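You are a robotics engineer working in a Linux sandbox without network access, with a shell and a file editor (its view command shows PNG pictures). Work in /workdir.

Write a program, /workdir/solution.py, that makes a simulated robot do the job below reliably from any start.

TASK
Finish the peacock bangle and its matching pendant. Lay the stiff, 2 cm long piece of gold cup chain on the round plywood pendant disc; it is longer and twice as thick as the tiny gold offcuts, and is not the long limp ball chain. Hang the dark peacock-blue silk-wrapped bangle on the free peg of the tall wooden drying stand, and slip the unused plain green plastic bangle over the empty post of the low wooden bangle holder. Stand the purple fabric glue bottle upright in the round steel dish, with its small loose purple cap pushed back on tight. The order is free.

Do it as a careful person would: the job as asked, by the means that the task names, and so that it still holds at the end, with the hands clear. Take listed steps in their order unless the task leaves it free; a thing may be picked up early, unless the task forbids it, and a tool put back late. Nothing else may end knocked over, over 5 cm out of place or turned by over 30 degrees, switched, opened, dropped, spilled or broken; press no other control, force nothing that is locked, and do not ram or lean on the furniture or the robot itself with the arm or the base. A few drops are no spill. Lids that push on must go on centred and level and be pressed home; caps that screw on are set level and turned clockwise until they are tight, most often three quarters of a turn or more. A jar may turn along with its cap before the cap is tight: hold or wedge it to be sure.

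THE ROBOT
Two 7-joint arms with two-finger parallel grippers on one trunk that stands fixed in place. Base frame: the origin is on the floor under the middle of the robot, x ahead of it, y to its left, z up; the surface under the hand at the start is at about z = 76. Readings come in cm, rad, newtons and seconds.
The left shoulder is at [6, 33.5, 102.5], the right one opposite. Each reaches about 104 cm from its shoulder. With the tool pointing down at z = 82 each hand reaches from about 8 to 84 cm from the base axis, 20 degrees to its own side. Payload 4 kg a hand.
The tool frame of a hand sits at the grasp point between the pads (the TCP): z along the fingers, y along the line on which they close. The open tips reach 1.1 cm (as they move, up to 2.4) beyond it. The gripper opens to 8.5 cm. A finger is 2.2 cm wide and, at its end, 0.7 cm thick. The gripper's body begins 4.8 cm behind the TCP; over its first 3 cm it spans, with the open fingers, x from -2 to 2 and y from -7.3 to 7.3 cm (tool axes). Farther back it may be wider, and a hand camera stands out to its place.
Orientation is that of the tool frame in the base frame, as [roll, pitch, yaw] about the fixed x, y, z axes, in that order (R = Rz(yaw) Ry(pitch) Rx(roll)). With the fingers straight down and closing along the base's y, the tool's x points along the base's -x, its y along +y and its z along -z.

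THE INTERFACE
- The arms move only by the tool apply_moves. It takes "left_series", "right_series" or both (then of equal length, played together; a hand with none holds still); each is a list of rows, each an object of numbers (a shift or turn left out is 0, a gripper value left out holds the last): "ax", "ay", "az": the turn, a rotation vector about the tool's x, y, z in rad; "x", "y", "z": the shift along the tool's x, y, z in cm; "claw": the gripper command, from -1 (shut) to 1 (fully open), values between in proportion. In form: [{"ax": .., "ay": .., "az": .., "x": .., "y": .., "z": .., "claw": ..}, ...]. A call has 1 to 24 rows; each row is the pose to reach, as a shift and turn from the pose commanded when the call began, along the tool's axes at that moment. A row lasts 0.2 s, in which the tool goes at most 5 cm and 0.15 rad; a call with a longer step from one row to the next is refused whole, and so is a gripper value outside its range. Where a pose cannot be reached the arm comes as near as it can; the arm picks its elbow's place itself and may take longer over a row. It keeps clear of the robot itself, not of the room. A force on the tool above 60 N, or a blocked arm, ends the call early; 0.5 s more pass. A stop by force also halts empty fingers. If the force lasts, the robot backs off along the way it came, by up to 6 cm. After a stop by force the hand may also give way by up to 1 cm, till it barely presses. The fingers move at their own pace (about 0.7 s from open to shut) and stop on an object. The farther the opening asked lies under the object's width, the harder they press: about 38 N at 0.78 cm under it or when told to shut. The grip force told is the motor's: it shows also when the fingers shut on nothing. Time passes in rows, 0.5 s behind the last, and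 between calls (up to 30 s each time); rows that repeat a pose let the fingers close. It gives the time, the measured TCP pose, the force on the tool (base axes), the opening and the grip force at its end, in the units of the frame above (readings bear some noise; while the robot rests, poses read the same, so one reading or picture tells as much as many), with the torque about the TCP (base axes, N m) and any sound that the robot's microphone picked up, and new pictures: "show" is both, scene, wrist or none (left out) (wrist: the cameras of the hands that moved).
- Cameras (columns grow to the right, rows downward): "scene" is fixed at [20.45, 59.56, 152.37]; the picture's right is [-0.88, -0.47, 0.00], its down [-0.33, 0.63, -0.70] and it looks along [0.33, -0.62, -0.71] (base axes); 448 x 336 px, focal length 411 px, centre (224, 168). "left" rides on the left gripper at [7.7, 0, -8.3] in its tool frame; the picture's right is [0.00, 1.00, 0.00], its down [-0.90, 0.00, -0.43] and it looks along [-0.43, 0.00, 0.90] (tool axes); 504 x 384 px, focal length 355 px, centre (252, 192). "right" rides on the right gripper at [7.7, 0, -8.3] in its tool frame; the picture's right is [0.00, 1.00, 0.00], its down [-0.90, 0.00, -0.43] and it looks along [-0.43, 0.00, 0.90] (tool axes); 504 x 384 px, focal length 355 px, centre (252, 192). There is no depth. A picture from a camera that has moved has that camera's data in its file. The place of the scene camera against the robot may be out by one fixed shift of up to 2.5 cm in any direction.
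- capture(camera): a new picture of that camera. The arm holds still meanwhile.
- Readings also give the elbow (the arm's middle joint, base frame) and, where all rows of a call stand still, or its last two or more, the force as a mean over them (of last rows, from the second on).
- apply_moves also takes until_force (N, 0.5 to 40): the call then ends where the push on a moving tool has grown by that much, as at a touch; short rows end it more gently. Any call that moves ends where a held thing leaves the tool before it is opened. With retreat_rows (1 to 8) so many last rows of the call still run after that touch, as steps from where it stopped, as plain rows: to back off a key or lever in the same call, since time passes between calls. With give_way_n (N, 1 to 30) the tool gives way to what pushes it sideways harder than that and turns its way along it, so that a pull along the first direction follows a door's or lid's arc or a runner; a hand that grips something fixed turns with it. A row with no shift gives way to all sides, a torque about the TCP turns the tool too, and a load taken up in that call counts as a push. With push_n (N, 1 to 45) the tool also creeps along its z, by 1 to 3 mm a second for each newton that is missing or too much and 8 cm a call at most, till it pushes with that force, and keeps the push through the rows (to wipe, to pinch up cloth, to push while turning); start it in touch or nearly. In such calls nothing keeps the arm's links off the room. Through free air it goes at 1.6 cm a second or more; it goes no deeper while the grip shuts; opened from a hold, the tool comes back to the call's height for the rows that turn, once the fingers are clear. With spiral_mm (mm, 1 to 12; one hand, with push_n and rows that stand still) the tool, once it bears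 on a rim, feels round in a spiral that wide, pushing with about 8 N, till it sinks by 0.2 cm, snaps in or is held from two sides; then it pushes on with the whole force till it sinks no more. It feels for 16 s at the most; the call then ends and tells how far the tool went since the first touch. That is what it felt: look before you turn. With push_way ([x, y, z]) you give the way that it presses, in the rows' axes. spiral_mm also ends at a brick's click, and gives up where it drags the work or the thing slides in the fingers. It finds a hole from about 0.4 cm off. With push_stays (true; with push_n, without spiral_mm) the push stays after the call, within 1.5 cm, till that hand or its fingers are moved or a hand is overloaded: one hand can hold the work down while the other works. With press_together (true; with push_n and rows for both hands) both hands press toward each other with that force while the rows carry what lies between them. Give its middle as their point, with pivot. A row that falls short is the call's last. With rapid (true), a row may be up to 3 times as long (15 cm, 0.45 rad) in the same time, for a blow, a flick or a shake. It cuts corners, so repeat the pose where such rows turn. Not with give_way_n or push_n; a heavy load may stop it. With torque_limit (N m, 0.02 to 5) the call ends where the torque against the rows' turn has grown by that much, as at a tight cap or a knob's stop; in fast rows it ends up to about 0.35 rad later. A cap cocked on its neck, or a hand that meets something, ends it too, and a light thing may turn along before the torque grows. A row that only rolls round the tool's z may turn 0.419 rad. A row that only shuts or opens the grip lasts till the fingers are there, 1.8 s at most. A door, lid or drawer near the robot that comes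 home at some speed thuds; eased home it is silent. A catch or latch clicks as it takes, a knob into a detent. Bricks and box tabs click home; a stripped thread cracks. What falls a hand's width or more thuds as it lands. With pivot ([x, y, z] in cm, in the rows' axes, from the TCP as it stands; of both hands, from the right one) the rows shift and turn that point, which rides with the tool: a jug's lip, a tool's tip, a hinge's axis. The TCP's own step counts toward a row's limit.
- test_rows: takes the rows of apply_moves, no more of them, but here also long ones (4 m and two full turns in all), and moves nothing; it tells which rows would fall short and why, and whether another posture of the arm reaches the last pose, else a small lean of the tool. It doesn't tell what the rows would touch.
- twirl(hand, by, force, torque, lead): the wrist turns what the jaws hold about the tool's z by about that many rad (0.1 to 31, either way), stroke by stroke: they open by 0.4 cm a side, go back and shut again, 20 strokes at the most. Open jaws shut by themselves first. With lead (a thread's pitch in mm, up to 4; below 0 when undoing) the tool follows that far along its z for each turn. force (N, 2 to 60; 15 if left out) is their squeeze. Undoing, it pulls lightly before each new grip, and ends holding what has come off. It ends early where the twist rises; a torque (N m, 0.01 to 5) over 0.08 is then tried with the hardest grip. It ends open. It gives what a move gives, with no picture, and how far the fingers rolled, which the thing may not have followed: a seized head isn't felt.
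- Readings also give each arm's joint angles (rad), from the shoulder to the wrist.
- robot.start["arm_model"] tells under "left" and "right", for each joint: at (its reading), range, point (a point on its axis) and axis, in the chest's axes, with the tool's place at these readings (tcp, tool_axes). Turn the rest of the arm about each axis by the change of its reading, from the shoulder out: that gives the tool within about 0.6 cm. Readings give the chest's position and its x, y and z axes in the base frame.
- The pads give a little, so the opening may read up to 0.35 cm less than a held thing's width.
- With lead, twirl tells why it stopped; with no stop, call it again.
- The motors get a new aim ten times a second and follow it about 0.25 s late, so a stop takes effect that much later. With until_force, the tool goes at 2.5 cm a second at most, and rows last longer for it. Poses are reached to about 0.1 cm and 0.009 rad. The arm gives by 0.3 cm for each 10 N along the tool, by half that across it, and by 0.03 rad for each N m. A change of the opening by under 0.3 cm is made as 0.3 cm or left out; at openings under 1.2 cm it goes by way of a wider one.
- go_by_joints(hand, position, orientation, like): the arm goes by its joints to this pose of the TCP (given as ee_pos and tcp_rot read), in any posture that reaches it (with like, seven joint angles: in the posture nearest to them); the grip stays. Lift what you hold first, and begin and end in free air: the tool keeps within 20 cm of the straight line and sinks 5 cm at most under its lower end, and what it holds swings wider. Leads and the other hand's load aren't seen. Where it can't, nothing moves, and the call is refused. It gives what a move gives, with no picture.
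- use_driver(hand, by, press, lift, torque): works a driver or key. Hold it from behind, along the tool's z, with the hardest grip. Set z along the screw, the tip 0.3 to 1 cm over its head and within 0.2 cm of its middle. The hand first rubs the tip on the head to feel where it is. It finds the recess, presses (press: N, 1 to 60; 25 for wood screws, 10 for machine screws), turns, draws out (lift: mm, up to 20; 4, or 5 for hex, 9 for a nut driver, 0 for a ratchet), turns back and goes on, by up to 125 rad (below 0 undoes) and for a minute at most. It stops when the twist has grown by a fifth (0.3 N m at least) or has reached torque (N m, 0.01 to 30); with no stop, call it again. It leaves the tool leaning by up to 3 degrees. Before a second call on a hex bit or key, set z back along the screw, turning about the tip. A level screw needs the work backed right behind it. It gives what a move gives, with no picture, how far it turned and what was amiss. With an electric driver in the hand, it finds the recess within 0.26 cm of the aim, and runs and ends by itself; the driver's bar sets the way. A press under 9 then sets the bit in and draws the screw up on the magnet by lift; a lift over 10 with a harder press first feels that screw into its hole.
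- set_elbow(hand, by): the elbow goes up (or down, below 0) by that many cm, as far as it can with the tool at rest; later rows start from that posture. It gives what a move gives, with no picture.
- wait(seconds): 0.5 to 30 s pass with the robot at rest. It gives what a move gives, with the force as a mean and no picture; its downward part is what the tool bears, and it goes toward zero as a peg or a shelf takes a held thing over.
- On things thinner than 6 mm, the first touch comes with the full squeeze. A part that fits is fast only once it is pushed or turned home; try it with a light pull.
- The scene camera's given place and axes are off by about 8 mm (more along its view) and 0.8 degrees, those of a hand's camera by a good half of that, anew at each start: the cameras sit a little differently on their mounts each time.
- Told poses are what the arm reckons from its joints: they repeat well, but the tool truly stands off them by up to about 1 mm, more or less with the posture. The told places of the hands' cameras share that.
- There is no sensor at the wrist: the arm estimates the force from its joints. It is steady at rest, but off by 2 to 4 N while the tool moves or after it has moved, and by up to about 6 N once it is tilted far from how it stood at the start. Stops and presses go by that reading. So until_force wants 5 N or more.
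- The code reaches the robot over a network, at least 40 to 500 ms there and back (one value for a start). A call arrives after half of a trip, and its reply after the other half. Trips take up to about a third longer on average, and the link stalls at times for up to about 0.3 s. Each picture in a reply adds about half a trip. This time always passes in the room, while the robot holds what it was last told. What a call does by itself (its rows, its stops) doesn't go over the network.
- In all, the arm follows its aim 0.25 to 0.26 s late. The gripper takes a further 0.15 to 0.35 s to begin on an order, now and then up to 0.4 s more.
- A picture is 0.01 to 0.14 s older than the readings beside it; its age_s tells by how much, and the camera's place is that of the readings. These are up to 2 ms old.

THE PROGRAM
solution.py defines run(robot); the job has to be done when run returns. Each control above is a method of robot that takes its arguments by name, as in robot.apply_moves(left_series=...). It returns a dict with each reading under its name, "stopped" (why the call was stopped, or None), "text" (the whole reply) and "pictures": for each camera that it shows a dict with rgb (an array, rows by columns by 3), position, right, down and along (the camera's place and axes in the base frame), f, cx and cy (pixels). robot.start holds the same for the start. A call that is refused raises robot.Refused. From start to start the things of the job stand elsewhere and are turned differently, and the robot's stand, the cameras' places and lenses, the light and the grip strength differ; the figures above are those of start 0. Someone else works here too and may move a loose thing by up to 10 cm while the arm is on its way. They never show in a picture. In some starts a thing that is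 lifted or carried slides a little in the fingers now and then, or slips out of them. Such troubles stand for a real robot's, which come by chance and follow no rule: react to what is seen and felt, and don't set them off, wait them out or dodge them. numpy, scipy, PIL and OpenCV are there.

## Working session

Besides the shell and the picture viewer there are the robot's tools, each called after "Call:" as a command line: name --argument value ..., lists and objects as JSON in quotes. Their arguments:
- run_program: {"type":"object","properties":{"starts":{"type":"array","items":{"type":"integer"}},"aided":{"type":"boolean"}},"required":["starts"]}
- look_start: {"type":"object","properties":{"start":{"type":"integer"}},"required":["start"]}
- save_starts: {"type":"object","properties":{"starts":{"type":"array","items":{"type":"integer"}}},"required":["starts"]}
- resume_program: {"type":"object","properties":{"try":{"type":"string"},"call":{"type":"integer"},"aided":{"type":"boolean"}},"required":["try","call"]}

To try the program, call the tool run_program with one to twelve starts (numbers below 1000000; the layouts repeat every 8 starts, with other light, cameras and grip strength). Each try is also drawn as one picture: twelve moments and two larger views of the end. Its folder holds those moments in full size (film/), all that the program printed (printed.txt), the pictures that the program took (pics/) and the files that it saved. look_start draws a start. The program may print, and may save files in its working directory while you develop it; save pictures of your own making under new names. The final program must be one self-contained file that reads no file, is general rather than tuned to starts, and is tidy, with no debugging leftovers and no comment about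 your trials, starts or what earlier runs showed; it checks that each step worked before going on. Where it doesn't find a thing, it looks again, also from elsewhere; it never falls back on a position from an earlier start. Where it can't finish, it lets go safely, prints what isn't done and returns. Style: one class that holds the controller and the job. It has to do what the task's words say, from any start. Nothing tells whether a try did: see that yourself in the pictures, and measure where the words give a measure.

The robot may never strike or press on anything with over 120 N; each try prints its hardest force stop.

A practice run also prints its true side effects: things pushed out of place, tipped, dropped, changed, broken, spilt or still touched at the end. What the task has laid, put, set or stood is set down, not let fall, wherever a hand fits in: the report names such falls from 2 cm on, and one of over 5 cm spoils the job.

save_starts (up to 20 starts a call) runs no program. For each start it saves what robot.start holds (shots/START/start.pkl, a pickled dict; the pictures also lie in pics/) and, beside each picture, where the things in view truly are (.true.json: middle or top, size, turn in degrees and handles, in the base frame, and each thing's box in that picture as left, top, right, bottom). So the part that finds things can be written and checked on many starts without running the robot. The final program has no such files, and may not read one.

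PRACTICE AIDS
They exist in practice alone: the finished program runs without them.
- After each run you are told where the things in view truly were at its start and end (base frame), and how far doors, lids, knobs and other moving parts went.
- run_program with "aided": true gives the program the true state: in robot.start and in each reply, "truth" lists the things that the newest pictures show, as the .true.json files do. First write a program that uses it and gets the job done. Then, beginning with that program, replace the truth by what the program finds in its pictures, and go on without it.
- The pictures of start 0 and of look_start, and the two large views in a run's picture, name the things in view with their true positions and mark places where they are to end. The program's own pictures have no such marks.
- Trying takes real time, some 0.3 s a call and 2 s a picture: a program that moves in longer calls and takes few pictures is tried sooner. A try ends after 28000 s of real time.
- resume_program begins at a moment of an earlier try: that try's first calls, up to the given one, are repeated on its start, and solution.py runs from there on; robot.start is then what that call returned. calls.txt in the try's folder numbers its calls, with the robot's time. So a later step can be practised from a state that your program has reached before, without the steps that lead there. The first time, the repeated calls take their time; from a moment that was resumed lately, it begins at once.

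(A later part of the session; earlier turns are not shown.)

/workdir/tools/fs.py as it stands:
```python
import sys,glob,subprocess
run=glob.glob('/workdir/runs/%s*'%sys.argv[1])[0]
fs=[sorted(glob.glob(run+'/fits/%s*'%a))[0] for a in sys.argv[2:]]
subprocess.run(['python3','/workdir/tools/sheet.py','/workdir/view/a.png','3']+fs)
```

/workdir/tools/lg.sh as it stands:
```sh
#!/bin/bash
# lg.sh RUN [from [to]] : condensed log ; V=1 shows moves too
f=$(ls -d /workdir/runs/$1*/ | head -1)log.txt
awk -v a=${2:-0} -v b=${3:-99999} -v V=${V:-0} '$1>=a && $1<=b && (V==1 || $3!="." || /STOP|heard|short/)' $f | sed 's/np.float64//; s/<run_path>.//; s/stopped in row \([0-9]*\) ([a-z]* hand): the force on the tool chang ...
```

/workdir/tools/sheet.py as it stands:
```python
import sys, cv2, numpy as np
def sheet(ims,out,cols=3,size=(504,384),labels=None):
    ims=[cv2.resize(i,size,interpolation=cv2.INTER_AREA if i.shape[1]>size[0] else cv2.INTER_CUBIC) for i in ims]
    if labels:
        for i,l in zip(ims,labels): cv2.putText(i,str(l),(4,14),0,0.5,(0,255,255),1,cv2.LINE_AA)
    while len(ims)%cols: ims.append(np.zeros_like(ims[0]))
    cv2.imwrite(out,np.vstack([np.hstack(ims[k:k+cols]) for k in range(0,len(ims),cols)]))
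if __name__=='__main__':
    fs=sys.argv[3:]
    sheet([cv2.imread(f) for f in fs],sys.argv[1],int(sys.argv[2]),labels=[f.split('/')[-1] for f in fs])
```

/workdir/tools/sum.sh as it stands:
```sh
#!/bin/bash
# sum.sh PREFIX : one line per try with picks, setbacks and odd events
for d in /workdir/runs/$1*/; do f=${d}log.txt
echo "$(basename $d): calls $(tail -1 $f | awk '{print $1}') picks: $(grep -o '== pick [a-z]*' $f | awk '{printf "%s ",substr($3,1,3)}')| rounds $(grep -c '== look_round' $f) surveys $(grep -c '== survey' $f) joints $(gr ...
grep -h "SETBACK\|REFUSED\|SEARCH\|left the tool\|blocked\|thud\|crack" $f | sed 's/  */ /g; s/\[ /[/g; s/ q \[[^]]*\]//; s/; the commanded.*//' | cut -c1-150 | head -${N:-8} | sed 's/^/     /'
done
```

Call:
run_program --starts '[40,41,42,43,44,45,46,47]'

```text
start 40: the program ran to its end; ended at 1411 s after 827 calls; force stops 0; side effects: bangle peacock on the floor; picture: runs/036_start40/film.png
truly, at the start (base frame, cm): gold cup chain middle [38.6, -6.3, 76.2], turned -48.0 degrees; plywood pendant disc middle [38.7, 14.1, 76.1], turned 116.0 degrees; peacock silk bangle middle [75.1, 9.2, 76.6], turned -90.0 degrees; drying peg top [50.0, -35.5, 92.7], turned -90.0 degrees; plastic bangle middle [73.5, -10.4, 76.6], turned -90.0 degrees; front bangle post top [47.4, 26.0, 77.4], turned -90.0 degrees; fabric glue bottle middle [68.2, -4.7, 77.9], turned 94.0 degrees; steel dish middle [91.0, -20.3, 77.6], turned 58.0 degrees; beaded silk bangle middle [48.2, -24.5, 89.7], turned -90.0 degrees; beaded silk bangle middle [50.6, -24.5, 89.7], turned -90.0 degrees; beaded silk bangle middle [53.0, -24.5, 89.7], turned -90.0 degrees; drying stand middle [51.0, -30.0, 84.7], turned -90.0 degrees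; plastic bangle middle [56.5, 26.1, 82.9], turned -18.0 degrees; plastic bangle middle [56.7, 25.8, 81.7], turned -36.0 degrees; plastic bangle middle [56.6, 26.0, 80.5], turned -54.0 degrees; plastic bangle middle [56.4, 25.8, 79.3], turned -72.0 degrees
truly, at the end (base frame, cm): gold cup chain middle [38.7, 14.0, 76.5], turned -30.0 degrees; plywood pendant disc middle [38.7, 14.2, 76.1], turned 116.0 degrees; peacock silk bangle middle [17.4, -34.6, 0.6], turned -108.0 degrees; drying peg top [50.0, -35.5, 92.7], turned -90.0 degrees; plastic bangle middle [47.0, 25.9, 78.0], turned -19.0 degrees; front bangle post top [47.4, 26.0, 77.4], turned -90.0 degrees; fabric glue bottle middle [91.0, -20.1, 84.0], turned -136.0 degrees; steel dish middle [91.0, -20.3, 77.6], turned 58.0 degrees; beaded silk bangle middle [48.2, -24.5, 89.7], turned -90.0 degrees; beaded silk bangle middle [50.6, -24.5, 89.7], turned -90.0 degrees; beaded silk bangle middle [53.0, -24.5, 89.7], turned -90.0 degrees; drying stand middle [51.0, -30.0, 84.7], turned -90.0 degrees; plastic bangle middle [56.4, 26.0, 82.9], turned -18.0 degrees; silk strand middle [63.7, 40.1, 76.1]
truly, parts that move: tweezer leg turns from 0 (shut) to 5 (open) degrees: -0 at the start, -0 to -0 on the way, -0 at the end; red stone drawer slides from 0 (shut) to 105 (open) mm: 0 at the start, 0 to 0 on the way, 0 at the end; kitchen scale tare button slides from 0 (shut) to 2 (open) mm: -0 at the start, -0 to -0 on the way, -0 at the end
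peacock bangle: it slipped out of the fingers
peacock bangle: the peacock bangle is not to be found
peacock bangle: the peacock bangle is not to be found
peacock bangle: the peacock bangle is not to be found
peacock bangle: the peacock bangle is not to be found
peacock bangle: the peacock bangle is not to be found
peacock bangle: the peacock bangle is not to be found
peacock bangle: the peacock bangle is not to be found
peacock bangle: the peacock bangle is not to be found
peacock bangle: the peacock bangle is not to be found
peacock bangle: the peacock bangle is not to be found
peacock bangle: the peacock bangle is not to be found
peacock bangle: the peacock bangle is not to be found
peacock bangle: the peacock bangle is not to be found
peacock bangle: the peacock bangle is not to be found
peacock bangle: the peacock bangle is not to be found
peacock bangle: the peacock bangle is not to be found
peacock bangle: the peacock bangle is not to be found
peacock bangle: the peacock bangle is not to be found
peacock bangle: the peacock bangle is not to be found
peacock bangle: the peacock bangle is not to be found
Not done: peacock bangle

start 41: the program ran to its end; ended at 1288 s after 748 calls; force stops 0; side effects: wrapped pink was pushed out of place; picture: runs/036_start41/film.png
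truly, at the start (base frame, cm): gold cup chain middle [68.7, 22.1, 76.2], turned 163.0 degrees; plywood pendant disc middle [45.3, 21.4, 76.1], turned -78.0 degrees; peacock silk bangle middle [75.1, 19.2, 76.6], turned -90.0 degrees; drying peg top [50.0, -25.5, 92.7], turned -90.0 degrees; plastic bangle middle [73.6, -0.4, 76.6], turned -90.0 degrees; front bangle post top [47.4, 36.0, 77.4], turned -90.0 degrees; fabric glue bottle middle [68.2, 5.3, 77.9], turned 94.0 degrees; steel dish middle [87.7, -12.9, 77.6], turned 57.0 degrees; beaded silk bangle middle [48.2, -14.5, 89.7], turned -90.0 degrees; beaded silk bangle middle [50.6, -14.5, 89.7], turned -90.0 degrees; beaded silk bangle middle [53.0, -14.5, 89.7], turned -90.0 degrees; drying stand middle [51.0, -20.0, 84.7], turned -90.0 degrees; plastic bangle middle [56.5, 36.1, 82.9], turned -18.0 degrees; plastic bangle middle [56.7, 35.9, 81.7], turned -36.0 degrees; plastic bangle middle [56.6, 36.1, 80.5], turned -54.0 degrees; glue cap middle [52.0, 6.0, 77.5], turned -90.0 degrees
truly, at the end (base frame, cm): plywood pendant disc middle [45.2, 21.8, 76.1], turned -79.0 degrees; peacock silk bangle middle [49.7, -25.4, 89.7], turned 91.0 degrees; drying peg top [50.0, -25.5, 92.7], turned -90.0 degrees; plastic bangle middle [47.2, 35.9, 78.0], turned -15.0 degrees; front bangle post top [47.4, 36.0, 77.4], turned -90.0 degrees; fabric glue bottle middle [87.9, -12.9, 84.0], turned -134.0 degrees; steel dish middle [87.8, -12.9, 77.6], turned 57.0 degrees; plastic bangle middle [56.4, 35.9, 82.9], turned -18.0 degrees; plastic bangle middle [56.6, 35.7, 81.7], turned -36.0 degrees; plastic bangle middle [56.5, 36.0, 80.5], turned -54.0 degrees; plastic bangle middle [56.4, 35.8, 79.3], turned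 -72.0 degrees; bangle holder middle [51.9, 36.0, 80.6], turned -90.0 degrees; plastic bangle middle [56.5, 36.0, 78.1], turned -90.0 degrees; silk strand middle [63.7, 50.1, 76.1]
truly, parts that move: tweezer leg turns from 0 (shut) to 5 (open) degrees: -0 at the start, -0 to -0 on the way, -0 at the end; red stone drawer slides from 0 (shut) to 105 (open) mm: 0 at the start, 0 to 0 on the way, 0 at the end; gold trim drawer slides from 0 (shut) to 105 (open) mm: 0 at the start, 0 to 0 on the way, 0 at the end
cup chain: it slipped out of the fingers
cup chain: the fingers met something
cup chain: the fingers met something
cup chain: it is not where it was
cup chain: it is not over its place
cup chain: it is not over its place
cup chain: it slipped out of the fingers
cup chain: it is not over its place
cup chain: it is not over its place
cup chain: it is not over its place
cup chain: it slipped out of the fingers
cup chain: it is not over its place
cup chain: it is not over its place
cup chain: it slipped out of the fingers
cup chain: it slipped out of the fingers
cup chain: it is not where it was
cup chain: it is not where it was
cup chain: it is not where it was
cup chain: it is not where it was
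cup chain: the cup chain is not to be found
Not done: cup chain

start 42: the program ran to its end; ended at 860 s after 456 calls; force stops 0; side effects: spool teal was pushed out of place; chain gold was pushed out of place; picture: runs/036_start42/film.png
truly, at the start (base frame, cm): gold cup chain middle [47.8, -2.8, 76.2], turned 99.0 degrees; plywood pendant disc middle [45.4, 12.5, 76.1], turned -112.0 degrees; peacock silk bangle middle [80.1, 14.2, 76.6], turned -90.0 degrees; drying peg top [55.0, -30.5, 92.7], turned -90.0 degrees; plastic bangle middle [78.6, -5.4, 76.6], turned -90.0 degrees; front bangle post top [52.4, 31.0, 77.4], turned -90.0 degrees; fabric glue bottle middle [73.2, 0.3, 77.9], turned 94.0 degrees; steel dish middle [96.0, -11.2, 77.6], turned 163.0 degrees; beaded silk bangle middle [53.2, -19.5, 89.7], turned -90.0 degrees; beaded silk bangle middle [55.6, -19.5, 89.7], turned -90.0 degrees; beaded silk bangle middle [58.0, -19.5, 89.7], turned -90.0 degrees; plastic bangle middle [61.5, 31.1, 82.9], turned -18.0 degrees; plastic bangle middle [61.7, 30.9, 81.7], turned -36.0 degrees; drying stand middle [56.0, -25.0, 84.7], turned -90.0 degrees; plastic bangle middle [61.6, 31.1, 80.5], turned -54.0 degrees; bangle holder middle [57.0, 31.0, 80.6], turned -90.0 degrees
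truly, at the end (base frame, cm): gold cup chain middle [45.5, 12.5, 76.5], turned 165.0 degrees; plywood pendant disc middle [45.4, 12.5, 76.1], turned -112.0 degrees; peacock silk bangle middle [54.5, -30.4, 89.7], turned 93.0 degrees; drying peg top [55.0, -30.5, 92.7], turned -90.0 degrees; plastic bangle middle [52.2, 30.8, 78.0], turned 140.0 degrees; front bangle post top [52.4, 31.0, 77.4], turned -90.0 degrees; fabric glue bottle middle [95.9, -10.8, 84.0], turned -83.0 degrees; steel dish middle [96.1, -11.1, 77.6], turned 163.0 degrees; plastic bangle middle [61.5, 31.1, 82.9], turned -18.0 degrees; plastic bangle middle [61.6, 30.8, 81.7], turned -36.0 degrees; beaded silk bangle middle [53.2, -19.5, 89.7], turned -90.0 degrees; plastic bangle middle [61.5, 31.1, 80.5], turned -54.0 degrees; beaded silk bangle middle [55.6, -19.5, 89.7], turned -90.0 degrees
truly, parts that move: tweezer leg turns from 0 (shut) to 5 (open) degrees: -0 at the start, -0 to -0 on the way, -0 at the end
glue bottle: the right hand was stopped: stopped in row 13 (right hand): the held thing left the tool; the commanded pose is now the measured one
green bangle: it is not where it was
green bangle: it slipped out of the fingers
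cup chain: it is not where it was
cup chain: it slipped out of the fingers
The job is done.

start 43: the program ran to its end; ended at 453 s after 255 calls; force stops 0; side effects: none; picture: runs/036_start43/film.png
truly, at the start (base frame, cm): gold cup chain middle [36.8, 11.5, 76.2], turned 170.0 degrees; plywood pendant disc middle [47.7, 13.9, 76.1], turned 152.0 degrees; peacock silk bangle middle [75.1, 14.2, 76.6], turned -90.0 degrees; drying peg top [50.0, -30.5, 92.7], turned -90.0 degrees; plastic bangle middle [73.5, -5.4, 76.6], turned -90.0 degrees; front bangle post top [47.4, 31.0, 77.4], turned -90.0 degrees; fabric glue bottle middle [68.2, 0.3, 77.9], turned 94.0 degrees; steel dish middle [91.4, -18.2, 77.6], turned 161.0 degrees; plastic bangle middle [56.5, 31.1, 82.9], turned -18.0 degrees; beaded silk bangle middle [48.2, -19.5, 89.7], turned -90.0 degrees; plastic bangle middle [56.7, 30.8, 81.7], turned -36.0 degrees; beaded silk bangle middle [50.6, -19.5, 89.7], turned -90.0 degrees; plastic bangle middle [56.6, 31.0, 80.5], turned -54.0 degrees; beaded silk bangle middle [53.0, -19.5, 89.7], turned -90.0 degrees; plastic bangle middle [56.4, 30.8, 79.3], turned -72.0 degrees; bangle holder middle [52.0, 31.0, 80.6], turned -90.0 degrees
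truly, at the end (base frame, cm): gold cup chain middle [47.8, 13.9, 76.5], turned 165.0 degrees; plywood pendant disc middle [47.7, 14.0, 76.1], turned 153.0 degrees; peacock silk bangle middle [49.8, -30.6, 89.7], turned 91.0 degrees; drying peg top [50.0, -30.5, 92.7], turned -90.0 degrees; plastic bangle middle [47.0, 30.9, 78.0], turned -30.0 degrees; front bangle post top [47.4, 31.0, 77.4], turned -90.0 degrees; fabric glue bottle middle [91.7, -18.5, 84.0], turned -89.0 degrees; steel dish middle [91.4, -18.2, 77.6], turned 161.0 degrees; plastic bangle middle [56.5, 31.1, 82.9], turned -18.0 degrees; plastic bangle middle [56.6, 30.8, 81.7], turned -36.0 degrees; plastic bangle middle [56.5, 31.0, 80.5], turned -54.0 degrees; beaded silk bangle middle [48.2, -19.5, 89.7], turned -90.0 degrees; silk strand middle [63.7, 45.1, 76.1]; beaded silk bangle middle [50.6, -19.5, 89.7], turned -90.0 degrees; plastic bangle middle [56.4, 30.8, 79.3], turned -72.0 degrees; bangle holder middle [51.9, 31.0, 80.6], turned -90.0 degrees
truly, parts that move: tweezer leg turns from 0 (shut) to 5 (open) degrees: -0 at the start, -0 to -0 on the way, -0 at the end; red stone drawer slides from 0 (shut) to 105 (open) mm: 0 at the start, 0 to 0 on the way, 0 at the end
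The job is done.

start 44: the program ran to its end; ended at 523 s after 279 calls; force stops 0; side effects: none; picture: runs/036_start44/film.png
truly, at the start (base frame, cm): gold cup chain middle [66.4, 5.7, 76.2], turned 51.0 degrees; plywood pendant disc middle [42.3, 8.9, 76.1], turned -38.0 degrees; peacock silk bangle middle [70.1, 14.2, 76.6], turned -90.0 degrees; drying peg top [45.0, -30.5, 92.7], turned -90.0 degrees; plastic bangle middle [68.5, -5.4, 76.6], turned -90.0 degrees; front bangle post top [42.4, 31.0, 77.4], turned -90.0 degrees; fabric glue bottle middle [63.2, 0.3, 77.9], turned 94.0 degrees; steel dish middle [81.4, -12.5, 77.6], turned -84.0 degrees; beaded silk bangle middle [43.2, -19.5, 89.7], turned -90.0 degrees; beaded silk bangle middle [45.6, -19.5, 89.7], turned -90.0 degrees; beaded silk bangle middle [48.0, -19.5, 89.7], turned -90.0 degrees; drying stand middle [46.0, -25.0, 84.7], turned -90.0 degrees; plastic bangle middle [51.5, 31.1, 82.9], turned -18.0 degrees; plastic bangle middle [51.7, 30.8, 81.7], turned -36.0 degrees; glue cap middle [47.0, 1.0, 77.5], turned -90.0 degrees; plastic bangle middle [51.6, 31.0, 80.5], turned -54.0 degrees
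truly, at the end (base frame, cm): gold cup chain middle [42.4, 8.9, 76.5], turned -30.0 degrees; plywood pendant disc middle [42.3, 9.0, 76.1], turned -38.0 degrees; peacock silk bangle middle [45.8, -30.5, 89.7], turned 91.0 degrees; drying peg top [45.0, -30.5, 92.7], turned -90.0 degrees; plastic bangle middle [42.1, 31.0, 78.0], turned -61.0 degrees; front bangle post top [42.4, 31.0, 77.4], turned -90.0 degrees; fabric glue bottle middle [81.6, -12.7, 84.0], turned -135.0 degrees; steel dish middle [81.5, -12.5, 77.6], turned -84.0 degrees; plastic bangle middle [51.5, 31.1, 82.9], turned -18.0 degrees; plastic bangle middle [51.6, 30.9, 81.7], turned -36.0 degrees; silk strand middle [58.7, 45.1, 76.1]; plastic bangle middle [51.5, 31.1, 80.5], turned -54.0 degrees; plastic bangle middle [51.4, 30.9, 79.3], turned -72.0 degrees; beaded silk bangle middle [43.2, -19.5, 89.7], turned -90.0 degrees; beaded silk bangle middle [45.6, -19.5, 89.7], turned -90.0 degrees; beaded silk bangle middle [48.0, -19.5, 89.7], turned -90.0 degrees
truly, parts that move: tweezer leg turns from 0 (shut) to 5 (open) degrees: -0 at the start, -0 to -0 on the way, -0 at the end; red stone drawer slides from 0 (shut) to 105 (open) mm: 0 at the start, 0 to 0 on the way, 0 at the end; gold trim drawer slides from 0 (shut) to 105 (open) mm: 0 at the start, 0 to 0 on the way, 0 at the end
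green bangle: a thread hangs on it
The job is done.

start 45: the program ran to its end; ended at 565 s after 282 calls; force stops 0; side effects: none; picture: runs/036_start45/film.png
truly, at the start (base frame, cm): plywood pendant disc middle [50.1, 22.2, 76.1], turned -3.0 degrees; peacock silk bangle middle [80.1, 19.2, 76.6], turned -90.0 degrees; drying peg top [55.0, -25.5, 92.7], turned -90.0 degrees; plastic bangle middle [78.5, -0.4, 76.6], turned -90.0 degrees; front bangle post top [52.4, 36.0, 77.4], turned -90.0 degrees; fabric glue bottle middle [73.2, 5.3, 77.9], turned 94.0 degrees; steel dish middle [93.2, -8.5, 77.6], turned -83.0 degrees; beaded silk bangle middle [53.2, -14.5, 89.7], turned -90.0 degrees; beaded silk bangle middle [55.6, -14.5, 89.7], turned -90.0 degrees; beaded silk bangle middle [58.0, -14.5, 89.7], turned -90.0 degrees; drying stand middle [56.0, -20.0, 84.7], turned -90.0 degrees; glue cap middle [57.0, 6.0, 77.5], turned -90.0 degrees; plastic bangle middle [61.5, 36.1, 82.9], turned -18.0 degrees; plastic bangle middle [61.7, 35.8, 81.7], turned -36.0 degrees; plastic bangle middle [61.6, 36.0, 80.5], turned -54.0 degrees; bangle holder middle [57.0, 36.0, 80.6], turned -90.0 degrees
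truly, at the end (base frame, cm): gold cup chain middle [50.2, 22.3, 76.5], turned -90.0 degrees; plywood pendant disc middle [50.3, 22.2, 76.1], turned -3.0 degrees; peacock silk bangle middle [54.5, -25.4, 89.7], turned 91.0 degrees; drying peg top [55.0, -25.5, 92.7], turned -90.0 degrees; plastic bangle middle [52.4, 36.0, 78.0], turned -19.0 degrees; front bangle post top [52.4, 36.0, 77.4], turned -90.0 degrees; fabric glue bottle middle [93.2, -8.1, 84.0], turned -61.0 degrees; steel dish middle [93.3, -8.5, 77.6], turned -83.0 degrees; plastic bangle middle [61.4, 36.0, 82.9], turned -18.0 degrees; plastic bangle middle [61.6, 35.8, 81.7], turned -36.0 degrees; plastic bangle middle [61.5, 36.0, 80.5], turned -54.0 degrees; bangle holder middle [57.0, 36.0, 80.6], turned -90.0 degrees; plastic bangle middle [61.4, 35.8, 79.3], turned -72.0 degrees; plastic bangle middle [61.6, 36.0, 78.1], turned -90.0 degrees
truly, parts that move: tweezer leg turns from 0 (shut) to 5 (open) degrees: -0 at the start, -0 to -0 on the way, -0 at the end
glue bottle: it slipped out of the fingers
The job is done.

start 46: the program ran to its end; ended at 826 s after 421 calls; force stops 0; side effects: none; picture: runs/036_start46/film.png
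truly, at the start (base frame, cm): gold cup chain middle [48.1, -6.2, 76.2], turned -139.0 degrees; plywood pendant disc middle [53.5, 7.3, 76.1], turned -8.0 degrees; peacock silk bangle middle [80.1, 9.2, 76.6], turned -90.0 degrees; drying peg top [55.0, -35.5, 92.7], turned -90.0 degrees; plastic bangle middle [78.5, -10.4, 76.6], turned -90.0 degrees; front bangle post top [52.4, 26.0, 77.4], turned -90.0 degrees; fabric glue bottle middle [73.2, -4.7, 77.9], turned 94.0 degrees; steel dish middle [92.3, -22.5, 77.6], turned -47.0 degrees; beaded silk bangle middle [53.2, -24.5, 89.7], turned -90.0 degrees; beaded silk bangle middle [55.6, -24.5, 89.7], turned -90.0 degrees; beaded silk bangle middle [58.0, -24.5, 89.7], turned -90.0 degrees; drying stand middle [56.0, -30.0, 84.7], turned -90.0 degrees; plastic bangle middle [61.5, 26.1, 82.9], turned -18.0 degrees; plastic bangle middle [61.7, 25.8, 81.7], turned -36.0 degrees; glue cap middle [57.0, -4.0, 77.5], turned -90.0 degrees; round stone middle [72.1, -33.0, 76.5], turned 35.0 degrees
truly, at the end (base frame, cm): plywood pendant disc middle [53.5, 7.3, 76.1], turned -8.0 degrees; peacock silk bangle middle [55.4, -35.5, 89.7], turned -82.0 degrees; drying peg top [55.0, -35.5, 92.7], turned -90.0 degrees; plastic bangle middle [52.0, 26.0, 78.0], turned -30.0 degrees; front bangle post top [52.3, 25.9, 77.4], turned -90.0 degrees; fabric glue bottle middle [92.6, -22.5, 84.0], turned -105.0 degrees; steel dish middle [92.4, -22.6, 77.6], turned -47.0 degrees; beaded silk bangle middle [53.2, -24.5, 89.7], turned -90.0 degrees; beaded silk bangle middle [55.6, -24.5, 89.7], turned -90.0 degrees; beaded silk bangle middle [58.0, -24.5, 89.7], turned -90.0 degrees; drying stand middle [56.0, -30.0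, 84.7], turned -90.0 degrees
truly, parts that move: tweezer leg turns from 0 (shut) to 5 (open) degrees: -0 at the start, -0 to -0 on the way, -0 at the end
glue bottle: the left hand fell short
glue bottle: the left hand fell short
glue bottle: the left hand fell short
peacock bangle: it found no way there; nothing moved
peacock bangle: it found no way there; nothing moved
peacock bangle: it found no way there; nothing moved
The job is done.

start 47: the program ran to its end; ended at 509 s after 252 calls; force stops 0; side effects: none; picture: runs/036_start47/film.png
truly, at the start (base frame, cm): plywood pendant disc middle [32.8, 7.4, 76.1], turned 166.0 degrees; peacock silk bangle middle [70.1, 14.2, 76.6], turned -90.0 degrees; drying peg top [45.0, -30.5, 92.7], turned -90.0 degrees; plastic bangle middle [68.5, -5.4, 76.6], turned -90.0 degrees; front bangle post top [42.4, 31.0, 77.4], turned -90.0 degrees; fabric glue bottle middle [63.2, 0.3, 77.9], turned 94.0 degrees; steel dish middle [85.5, -13.6, 77.6], turned -102.0 degrees; beaded silk bangle middle [48.0, -19.5, 89.7], turned -90.0 degrees; beaded silk bangle middle [45.6, -19.5, 89.7], turned -90.0 degrees; beaded silk bangle middle [43.2, -19.5, 89.7], turned -90.0 degrees; plastic bangle middle [51.5, 31.1, 82.9], turned -18.0 degrees; drying stand middle [46.0, -25.0, 84.7], turned -90.0 degrees; plastic bangle middle [51.7, 30.8, 81.7], turned -36.0 degrees; plastic bangle middle [51.6, 31.0, 80.5], turned -54.0 degrees; plastic bangle middle [51.4, 30.8, 79.3], turned -72.0 degrees; plastic bangle middle [51.6, 31.0, 78.1], turned -90.0 degrees
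truly, at the end (base frame, cm): gold cup chain middle [32.8, 7.3, 76.5], turned -45.0 degrees; plywood pendant disc middle [32.8, 7.4, 76.1], turned 166.0 degrees; peacock silk bangle middle [45.7, -30.5, 89.7], turned 86.0 degrees; drying peg top [45.0, -30.5, 92.7], turned -90.0 degrees; plastic bangle middle [42.3, 30.9, 78.0], turned -15.0 degrees; front bangle post top [42.4, 31.0, 77.4], turned -90.0 degrees; fabric glue bottle middle [85.8, -14.0, 84.0], turned -135.0 degrees; steel dish middle [85.6, -13.7, 77.6], turned -102.0 degrees; plastic bangle middle [51.4, 31.0, 82.9], turned -18.0 degrees; plastic bangle middle [51.6, 30.8, 81.7], turned -36.0 degrees; silk strand middle [58.7, 45.1, 76.1]; plastic bangle middle [51.5, 31.0, 80.5], turned -54.0 degrees; plastic bangle middle [51.4, 30.8, 79.3], turned -72.0 degrees; beaded silk bangle middle [43.2, -19.5, 89.7], turned -90.0 degrees; beaded silk bangle middle [45.6, -19.5, 89.7], turned -90.0 degrees; bangle holder middle [46.9, 31.0, 80.6], turned -90.0 degrees
truly, parts that move: tweezer leg turns from 0 (shut) to 5 (open) degrees: -0 at the start, -0 to -0 on the way, -0 at the end; red stone drawer slides from 0 (shut) to 105 (open) mm: 0 at the start, 0 to 0 on the way, 0 at the end; gold trim drawer slides from 0 (shut) to 105 (open) mm: 0 at the start, 0 to 0 on the way, 0 at the end
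The job is done.
```

```bash
cd /workdir; N=3 tools/sum.sh 036; a=$(grep "== pick peacock" runs/036_start40/log.txt | head -1 | awk '{print $1}'); V=1 W=150 tools/lg.sh 036_start40 $((a+8)) $((a+26))
```

```text
036_start40: calls 827 picks: bot cap gre pea cha | rounds 23 surveys 5 joints 5 75.99
     203 391 . r 3 [40.38 -35.4 92.86] hd-2 t27 w4.73 g0.0 F [-2 3 1] e144 STOP stopped in row 3 (right hand): the held thing left the tool
     203 391 SETBACK peacock bangle it slipped out of the fingers
     204 393 wait ['heard: thud']
036_start41: calls 748 picks: bot cap gre pea cha cha cha cha cha cha cha cha cha cha cha cha cha cha cha | rounds 18 surveys 2 joints 2 76.01
     233 432 . l 19 [63.69 21.86 81.44] hd-0 t0 w0.00 g19.1 F [3 1 1] e125 STOP stopped in row 5 (left hand): the held thing left the tool
     233 432 SETBACK cup chain it slipped out of the fingers
     278 508 SETBACK cup chain the fingers met something
036_start42: calls 456 picks: bot bot cap gre gre gre pea cha cha cha | rounds 7 surveys 2 joints 1 76.01
      82 146 . r 21 [77.54 -11.7 84.35] hd10 t42f w1.12 g2.3 F [1 -1 -1] e130 STOP stopped in row 13 (right hand): the held thing left the tool
      82 146 SETBACK glue bottle the right hand was stopped: stopped in row 13 (right hand): the held thing left the tool
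     188 344 SETBACK green bangle it is not where it was
036_start43: calls 255 picks: bot cap gre pea cha | rounds 2 surveys 1 joints 0 75.94
036_start44: calls 279 picks: bot cap gre gre pea cha | rounds 3 surveys 1 joints 0 76.05
     174 309 SETBACK green bangle a thread hangs on it
036_start45: calls 282 picks: bot bot cap gre pea cha | rounds 3 surveys 1 joints 0 76.02
      80 138 . r 5 [72.96 5.32 82.5 ] hd3 t33f w0.00 g35.1 F [-2 0 0] e124 STOP stopped in row 5 (right hand): the held thing left the tool
      80 138 SETBACK glue bottle it slipped out of the fingers
036_start46: calls 421 picks: bot bot cap gre pea pea cha | rounds 4 surveys 1 joints 3 76.03
      88 176 SETBACK glue bottle the left hand fell short
      98 198 SETBACK glue bottle the left hand fell short
     108 220 SETBACK glue bottle the left hand fell short
036_start47: calls 252 picks: bot cap gre pea cha | rounds 2 surveys 1 joints 1 75.96
190 351 . r 4 [71.05 10.3 82.14] hd-15 t43f w8.30 g0.0 F [-1 4 4] q [1.1 1.3 0.9 0.9 2.9 -0.8 -1.] e114 
191 354 . r 13 {'until_force': 10} [74.4 9.51 78.44] hd-15 t43f w8.30 g0.2 F [-2 6 4] q [1.1 1.4 1.1 0.8 2.6 -0.8 -0.9] e109 
192 354 FIT peacock [74.94 9.27 76.59] ax [0. 0. 1.] d [-0.08 -0.01 0.] 0deg m0.75 v0.76 c0.45
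193 355 . r 3 [74.33 9.43 78.51] hd-15 t43f w8.30 g0.0 F [-2 4 3] q [1.1 1.4 1.1 0.8 2.6 -0.8 -0.9] e109 
194 358 . r 6 [74.3 9.36 78.58] hd-15 t43f w5.68 g14.4 F [-3 5 5] q [1.1 1.4 1.1 0.8 2.6 -0.8 -0.9] e109 
194 358 == lift 
195 359 . r 5 [74.29 9.39 81.48] hd-14 t43f w5.20 g8.5 F [-2 5 1] q [1.1 1.4 1.1 0.8 2.6 -0.8 -0.9] e111 
195 359 == put peacock
197 376 . r 21 [73.09 -15.01 83.35] hd-11 t37f w5.20 g8.6 F [-2 5 2] q [0.9 1. 0.9 1.5 2.2 -0.4 -1.] e125 
198 381 . r 21 [67.91 -35.08 94.56] hd-6 t32 w5.20 g8.8 F [-1 3 3] q [0.6 0.7 1. 1.7 2.1 -0.7 -1.4] e135 
199 386 . r 21 [40.25 -35.5 100.63] hd-0 t27 w5.20 g8.8 F [-1 4 3] q [1.6 0.5 2.3 2.3 2.3 -0.9 -2.1] e140 
200 388 set_elbow r 0 [40.27 -35.49 100.64] hd-0 t27 w5.20 g9.4 F [-2 3 2] q [2.4 0.2 2.7 2.3 2.8 -0.6 -2.6] e144 
201 390 . r 5 [40.18 -35.51 92.73] hd0 t27 w5.20 g8.7 F [-1 2 1] q [2.2 0. 2.4 2.5 2.6 -0.3 -2.4] e145 
202 390 FIT peacock slid [41.83 -35.5 91.24] ax [-0.94 -0. 0.34] d [-0.09 -0. 0.18] 0deg m0.79 v0.85 c0.00
202 390 FIT peacock turned [41.83 -35.49 91.26] ax [-0.94 -0. 0.34] d [-0.09 -0.01 0.17] 0deg m0.79 v0.85 c0.00
202 390 FIT stand [51.08 -29.96 84.74] ax [1. -0.01 0.] d [0.24 0.09 0.] 0deg m0.95 v0.30 c0.00
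203 391 . r 3 [40.38 -35.4 92.86] hd-2 t27 w4.73 g0.0 F [-2 3 1] q [2.2 0. 2.4 2.5 2.7 -0.2 -2.6] e144 STOP stopped in row 3 (right hand): the held th
203 391 SETBACK peacock bangle it slipped out of the fingers
204 393 wait ['heard: thud']
204 393 == look_round 
205 394 . r 1 [40.38 -35.4 92.86] hd-2 t27 w8.53 g0.1 F [-2 3 1] q [2.2 0. 2.4 2.5 2.7 -0.2 -2.6] e144 
207 399 . r 21 [35.3 -23.71 104.44] hd-60 t40 w8.53 g0.0 F [-3 4 5] q [1.3 1.6 2.8 2. 2.3 -2. -3.1] e100 
208 399 REFUSED set_elbow 43.96158347931343 is not a number from -40 to 40
```

```bash
cd /workdir; V=1 W=125 tools/lg.sh 036_start41 222 330 | grep -v "^[0-9]* [0-9]* \. [lr] [0-9]* \[" | cut -c1-140; V=1 W=110 tools/lg.sh 036_start41 227 233
```

```text
224 418 FIT chain [68.73 22.11 76.19] ax [-0.96 0.29 0.] d [0.02 -0.03 0.] 0deg m0.91 v1.00 c0.00
226 422 . l 12 {'until_force': 10} [68.7 22.14 78.89] hd-28 t0 w1.60 g0.1 F [0 2 -1] q [0.5 1.1 0.8 1.1 -0.8 1.2 0.5] e121 
227 422 FIT chain [68.78 22.11 76.19] ax [-0.96 0.29 0.] d [0.04 -0. 0.] 0deg m0.93 v1.00 c0.10
229 425 . l 8 {'until_force': 5} [68.82 22.09 78.43] hd73 t0 w1.60 g0.1 F [1 2 0] q [0.5 1.1 0.8 1.1 -0.8 1.2 0.5] e120 STOP 
230 427 == lift 
231 428 == put chain
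233 432 SETBACK cup chain it slipped out of the fingers
234 434 == look_round 
242 449 set_elbow l 0 [51.98 15.12 104.38] hd30 t40 w8.51 g0.0 F [1 1 -2] q [1.3 0.3 0.8 1.8 0.5 0.9 -1.4] e142 
246 453 FIT stand [51.01 -20.12 84.76] ax [1. 0.01 0.] d [0.02 -0.07 0.] 0deg m0.96 v0.09 c0.01
246 453 FIT holder [52.01 35.83 80.56] ax [1. 0. 0.] d [0.17 0.14 0.] 0deg m0.95 v0.78 c0.02
246 453 FIT dish [87.68 -13.15 78.06] ax [0. 0. 1.] d [0. 0. 0.] 0deg m0.00 v0.00 c0.00
246 453 FIT disc [45.38 21.33 76.16] ax [0. 0. 1.] d [0.05 -0.07 0.] 0deg m0.99 v0.82 c0.00
246 453 FIT chain [74.41 51.69 76.19] ax [0.52 -0.85 0.] d [0. 0. 0.] 0deg m0.84 v0.54 c0.06
246 453 PLAN chain ('left', (21.7))
246 453 == pick chain
251 463 FIT chain [74.16 50.91 76.19] ax [0.65 -0.76 0.] d [-0.25 -0.79 0.] 0deg m0.46 v1.00 c0.18
253 468 . l 13 {'until_force': 10} [74.06 51.06 79.06] hd-50 t16 w1.64 g0.1 F [0 1 -2] q [-0.3 1.1 0.2 0.8 -0.5 1.2 1.5] e120
254 468 FIT chain [73.74 51.55 76.19] ax [0.54 -0.84 0.] d [-0.42 0.64 0.] 0deg m0.53 v1.00 c0.15
256 471 . l 8 {'until_force': 5} [73.58 51.86 78.74] hd-58 t16 w1.64 g0.5 F [1 -2 1] q [-0.3 1.2 0.2 0.8 -0.5 1.2 1.6] e119 S
257 472 == lift 
258 474 == put chain
263 487 FIT disc [45.36 21.35 76.16] ax [0. 0. 1.] d [0.03 -0.05 0.] 0deg m0.91 v0.50 c0.05
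264 488 == bring_in chain
265 490 . l 8 {'until_force': 8} [45.06 21.27 80.03] hd-0 t16 w0.43 g21.4 F [1 0 0] q [0.7 0.5 0.4 2.3 -0.8 0.1 0.4] e139 
266 492 . l 13 {'until_force': 5} [45.08 21.43 78.94] hd-0 t16 w0.43 g21.9 F [1 0 1] q [0.6 0.6 0.3 2.3 -0.8 0.1 0.4] e138 ST
267 492 FIT disc [45.37 21.47 76.16] ax [0. 0. 1.] d [0.01 0.12 0.] 0deg m0.90 v0.40 c0.06
267 492 == release 
271 497 FIT chain [47.32 21.35 76.49] ax [-0.83 -0.56 0.] d [1.9 -0.08 0.] 0deg m0.58 v1.00 c0.00
271 497 PLAN chain ('left', (0.4))
271 497 == pick chain
275 504 set_elbow l 0 [47.37 21.27 88.19] hd175 t0 w1.60 g0.1 F [2 2 -2] q [0.6 0.5 0.4 1.8 -0.3 0.9 -0.6] e139 
276 504 FIT chain [47.57 21.49 76.49] ax [-0.66 -0.75 0.] d [0.25 0.14 0.] 0deg m0.43 v1.00 c0.06
278 508 . l 12 {'until_force': 10} [47.68 21.42 79.8] hd-70 t0 w1.60 g0.0 F [0 -1 0] q [0.5 0.7 0.4 1.9 -0.4 0.7 -0.7] e136 S
278 508 SETBACK cup chain the fingers met something
280 512 PLAN chain ('right', (0.6))
280 512 == pick chain
283 534 go_by_joints r 0 [42.14 -56. 112.23] hd-32 t20 w8.32 g0.0 F [1 0 2] q [-0.7 0. -0.1 1.6 -0. 1.1 0.] e144 
289 545 FIT chain [47.34 21.49 76.49] ax [-0.71 -0.7 0.] d [-0.24 0. 0.] 0deg m0.57 v1.00 c0.03
291 549 . r 13 {'until_force': 10} [47.3 21.52 79.74] hd47 t8 w1.60 g0.1 F [0 -1 5] q [0.7 1.1 -0.6 1. 0.7 1.1 -0.5] e122 
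291 549 SETBACK cup chain the fingers met something
293 553 PLAN chain ('left', (0.8))
293 553 == pick chain
302 573 FIT chain [47.49 21.74 76.49] ax [-0.73 -0.69 0.] d [0.15 0.25 0.] 0deg m0.37 v1.00 c0.09
302 573 SETBACK cup chain it is not where it was
303 575 == look_round 
314 594 FIT stand [50.99 -20.05 84.76] ax [1. -0.02 0.] d [0. 0. 0.] 0deg m0.00 v0.00 c0.00
314 594 FIT holder [52.01 35.9 80.56] ax [1. 0. 0.] d [0.17 0.21 0.] 0deg m0.94 v0.84 c0.02
314 594 FIT dish [87.68 -13.15 78.06] ax [0. 0. 1.] d [0. 0. 0.] 0deg m0.00 v0.00 c0.00
314 594 FIT disc [45.33 21.54 76.16] ax [0. 0. 1.] d [-0.04 0.07 0.] 0deg m0.83 v1.00 c0.11
314 594 FIT chain [67.04 22.17 76.49] ax [-0.97 0.25 0.] d [0. 0. 0.] 0deg m0.77 v1.00 c0.01
314 594 PLAN chain ('left', (0.2))
314 594 == pick chain
319 603 FIT chain [67.18 22.14 76.49] ax [-0.96 0.26 0.] d [0.14 -0.04 0.] 0deg m0.89 v1.00 c0.00
321 607 . l 12 {'until_force': 10} [67.19 22.15 79.15] hd75 t0 w1.60 g0.0 F [1 -2 -2] q [-0.1 1.1 -0.7 1.1 0.7 1.2 -0.3] e122
322 607 FIT chain [67.31 22.15 76.49] ax [-0.97 0.26 0.] d [0.12 0.01 0.] 0deg m0.92 v1.00 c0.07
324 611 . l 8 {'until_force': 5} [67.31 22.13 78.42] hd-134 t0 w1.60 g0.1 F [1 -1 -1] q [-0.1 1.1 -0.7 1.1 0.7 1.2 -0.3] e122
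325 612 == lift 
326 614 == put chain
329 622 set_elbow l 0 [45.4 21.48 81.13] hd75 t0 w0.36 g20.2 F [1 1 -1] q [0.1 0.6 -0.3 1.9 0.3 0.6 -0.3] e137 
227 422 FIT chain [68.78 22.11 76.19] ax [-0.96 0.29 0.] d [0.04 -0. 0.] 0deg m0.93 v1.00 c0.10
228 424 . l 3 [68.78 22.1 78.83] hd-28 t0 w1.60 g0.1 F [1 2 -1] q [0.5 1.1 0.8 1.1 -0.8 1.2 0.5] e120 
229 425 . l 8 {'until_force': 5} [68.82 22.09 78.43] hd73 t0 w1.60 g0.1 F [1 2 0] q [0.5 1.1 0.8 1.1 -0.8 1.2 
230 427 . l 1 [68.82 22.09 78.43] hd73 t0 w0.36 g20.7 F [1 1 -1] q [0.5 1.1 0.8 1.1 -0.8 1.2 0.5] e120 
230 427 == lift 
231 428 . l 5 [68.79 22.09 81.42] hd73 t0 w0.36 g20.6 F [2 0 -2] q [0.5 1.1 0.8 1. -0.7 1.3 0.5] e122 
231 428 == put chain
233 432 . l 19 [63.69 21.86 81.44] hd-0 t0 w0.00 g19.1 F [3 1 1] q [0.6 1. 0.8 1.3 -0.7 1.2 0.6] e125 STOP sto
233 432 SETBACK cup chain it slipped out of the fingers
```

```bash
cd /workdir; V=1 W=110 tools/lg.sh 036_start41 326 520 | grep "SETBACK\|== pick\|== rel\|FIT chain\|w0\.[0-9]* " | sed 's/ q \[.*//; s/ F \[[^]]*\]//' | cut -c1-100 | head -60; python3 tools/fs.py 036_start41 251_chain 254_chain 271_chain 322_chain 330_disc 334_disc
```

```text
326 614 . l 5 [67.31 22.11 81.38] hd-134 t0 w0.36 g20.8
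328 620 . l 19 [45.42 21.5 81.11] hd-156 t0 w0.36 g20.7
329 622 set_elbow l 0 [45.4 21.48 81.13] hd75 t0 w0.36 g20.2
330 623 . l 3 [45.37 21.47 81.93] hd-133 t0 w0.36 g20.2
332 624 . l 3 [45.28 21.54 81.92] hd95 t0 w0.36 g20.9
333 627 . l 8 {'until_force': 8} [45.28 21.46 79.75] hd75 t0 w0.36 g20.6
334 628 . l 14 {'until_force': 5} [45.27 21.43 79.73] hd-54 t0 w0.36 g21.0
335 628 SETBACK cup chain it is not over its place
337 631 . l 5 [45.3 21.55 81.87] hd111 t0 w0.36 g21.2
339 633 . l 4 [45.32 21.64 81.86] hd-159 t0 w0.36 g20.6
341 634 . l 3 [45.3 21.61 81.97] hd103 t0 w0.36 g20.6
342 637 . l 8 {'until_force': 8} [45.37 21.51 79.75] hd-65 t0 w0.36 g20.6
343 638 . l 14 {'until_force': 5} [45.37 21.49 79.73] hd-77 t0 w0.36 g20.6
344 638 SETBACK cup chain it is not over its place
346 641 . l 5 [45.33 21.65 81.86] hd103 t0 w0.36 g20.6
348 648 . l 21 [57.95 0.01 81.09] hd128 t0 w0.36 g20.3
349 651 . l 14 {'until_force': 5} [58.05 -0.02 78.41] hd108 t0 w0.36 g21.2
349 651 == release 
377 695 FIT chain [57.75 0.04 76.49] ax [-0.88 0.47 0.] d [0. 0. 0.] 0deg m0.78 v1.00 c0.00
377 695 == pick chain
384 712 FIT chain [57.98 0.08 76.49] ax [-0.88 0.48 0.] d [0.23 0.05 0.] 0deg m0.88 v1.00 c0.00
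387 716 FIT chain [58.03 0.06 76.49] ax [-0.88 0.48 0.] d [0.05 -0.02 0.] 0deg m0.87 v1.00 c0.01
390 721 . l 1 [58.08 0.03 78.45] hd-148 t0 w0.36 g20.8
391 722 . l 5 [58.08 0.01 81.4] hd-148 t0 w0.36 g20.8
393 726 . l 21 [55.02 5.08 81.12] hd-64 t0 w0.00 g19.6
393 726 SETBACK cup chain it slipped out of the fingers
405 745 FIT chain [56.52 2.43 76.19] ax [-0.88 0.48 0.] d [0. 0. 0.] 0deg m0.89 v1.00 c0.00
405 745 == pick chain
410 754 FIT chain [56.45 2.47 76.19] ax [-0.88 0.48 0.] d [-0.07 0.04 0.] 0deg m0.92 v1.00 c0.00
413 759 FIT chain [56.45 2.47 76.19] ax [-0.88 0.47 0.] d [0. -0. 0.] 0deg m0.91 v1.00 c0.04
416 764 . l 1 [56.45 2.42 78.43] hd-118 t0 w0.36 g20.8
417 765 . l 5 [56.37 2.42 81.39] hd-118 t0 w0.36 g20.5
419 771 . l 19 [45.23 21.6 81.45] hd-53 t0 w0.36 g20.4
420 772 . l 3 [45.37 21.53 82.28] hd154 t0 w0.36 g20.4
422 774 . l 3 [45.29 21.64 82.15] hd158 t0 w0.36 g20.6
423 776 . l 7 {'until_force': 8} [45.24 21.65 79.83] hd-36 t0 w0.36 g20.8
424 777 . l 13 {'until_force': 5} [45.25 21.61 79.75] hd-36 t0 w0.36 g20.4
425 777 SETBACK cup chain it is not over its place
427 780 . l 5 [45.25 21.71 82.05] hd168 t0 w0.36 g20.7
429 782 . l 4 [45.34 21.68 82.2] hd-54 t0 w0.36 g20.9
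431 784 . l 3 [45.34 21.74 82.29] hd60 t0 w0.36 g20.7
432 786 . l 8 {'until_force': 8} [45.33 21.73 79.79] hd-54 t0 w0.36 g20.8
433 787 . l 13 {'until_force': 5} [45.35 21.67 79.73] hd-105 t0 w0.36 g20.2
434 787 SETBACK cup chain it is not over its place
436 790 . l 5 [45.29 21.83 82.2] hd58 t0 w0.36 g20.4
438 792 . l 4 [45.36 21.74 82.18] hd-105 t0 w0.36 g20.8
440 794 . l 3 [45.21 21.7 82.29] hd-105 t0 w0.36 g21.0
441 796 . l 8 {'until_force': 8} [45.28 21.74 79.79] hd67 t0 w0.36 g20.7
442 797 . l 13 {'until_force': 5} [45.32 21.7 79.76] hd75 t0 w0.36 g20.8
443 797 SETBACK cup chain it is not over its place
445 800 . l 5 [45.2 21.87 82.24] hd-142 t0 w0.36 g21.1
447 806 . l 21 [57.91 -0.15 81.37] hd-149 t0 w0.00 g20.5
447 806 SETBACK cup chain it slipped out of the fingers
450 814 . l 21 [48.46 33.46 112.14] hd30 t12 w0.00 g20.4
451 816 . l 10 [41.98 55.92 111.99] hd31 t20 w0.00 g20.6
464 838 FIT chain [55.42 -0.58 76.19] ax [-0.4 -0.92 0.] d [0. 0. 0.] 0deg m0.83 v1.00 c0.00
464 838 == pick chain
469 848 FIT chain [55.42 -0.56 76.19] ax [-0.39 -0.92 0.] d [0. 0.02 0.] 0deg m0.93 v1.00 c0.00
472 853 FIT chain [55.42 -0.55 76.19] ax [-0.4 -0.92 0.] d [-0. 0. 0.] 0deg m0.90 v1.00 c0.00
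475 856 . r 1 [55.41 -0.58 78.41] hd-32 t0 w0.36 g20.5Traceback (most recent call last):
  File "/workdir/tools/fs.py", line 3, in <module>
    fs=[sorted(glob.glob(run+'/fits/%s*'%a))[0] for a in sys.argv[2:]]
        ~~~~~~~~~~~~~~~~~~~~~~~~~~~~~~~~~~~~^^^
IndexError: list index out of range
```

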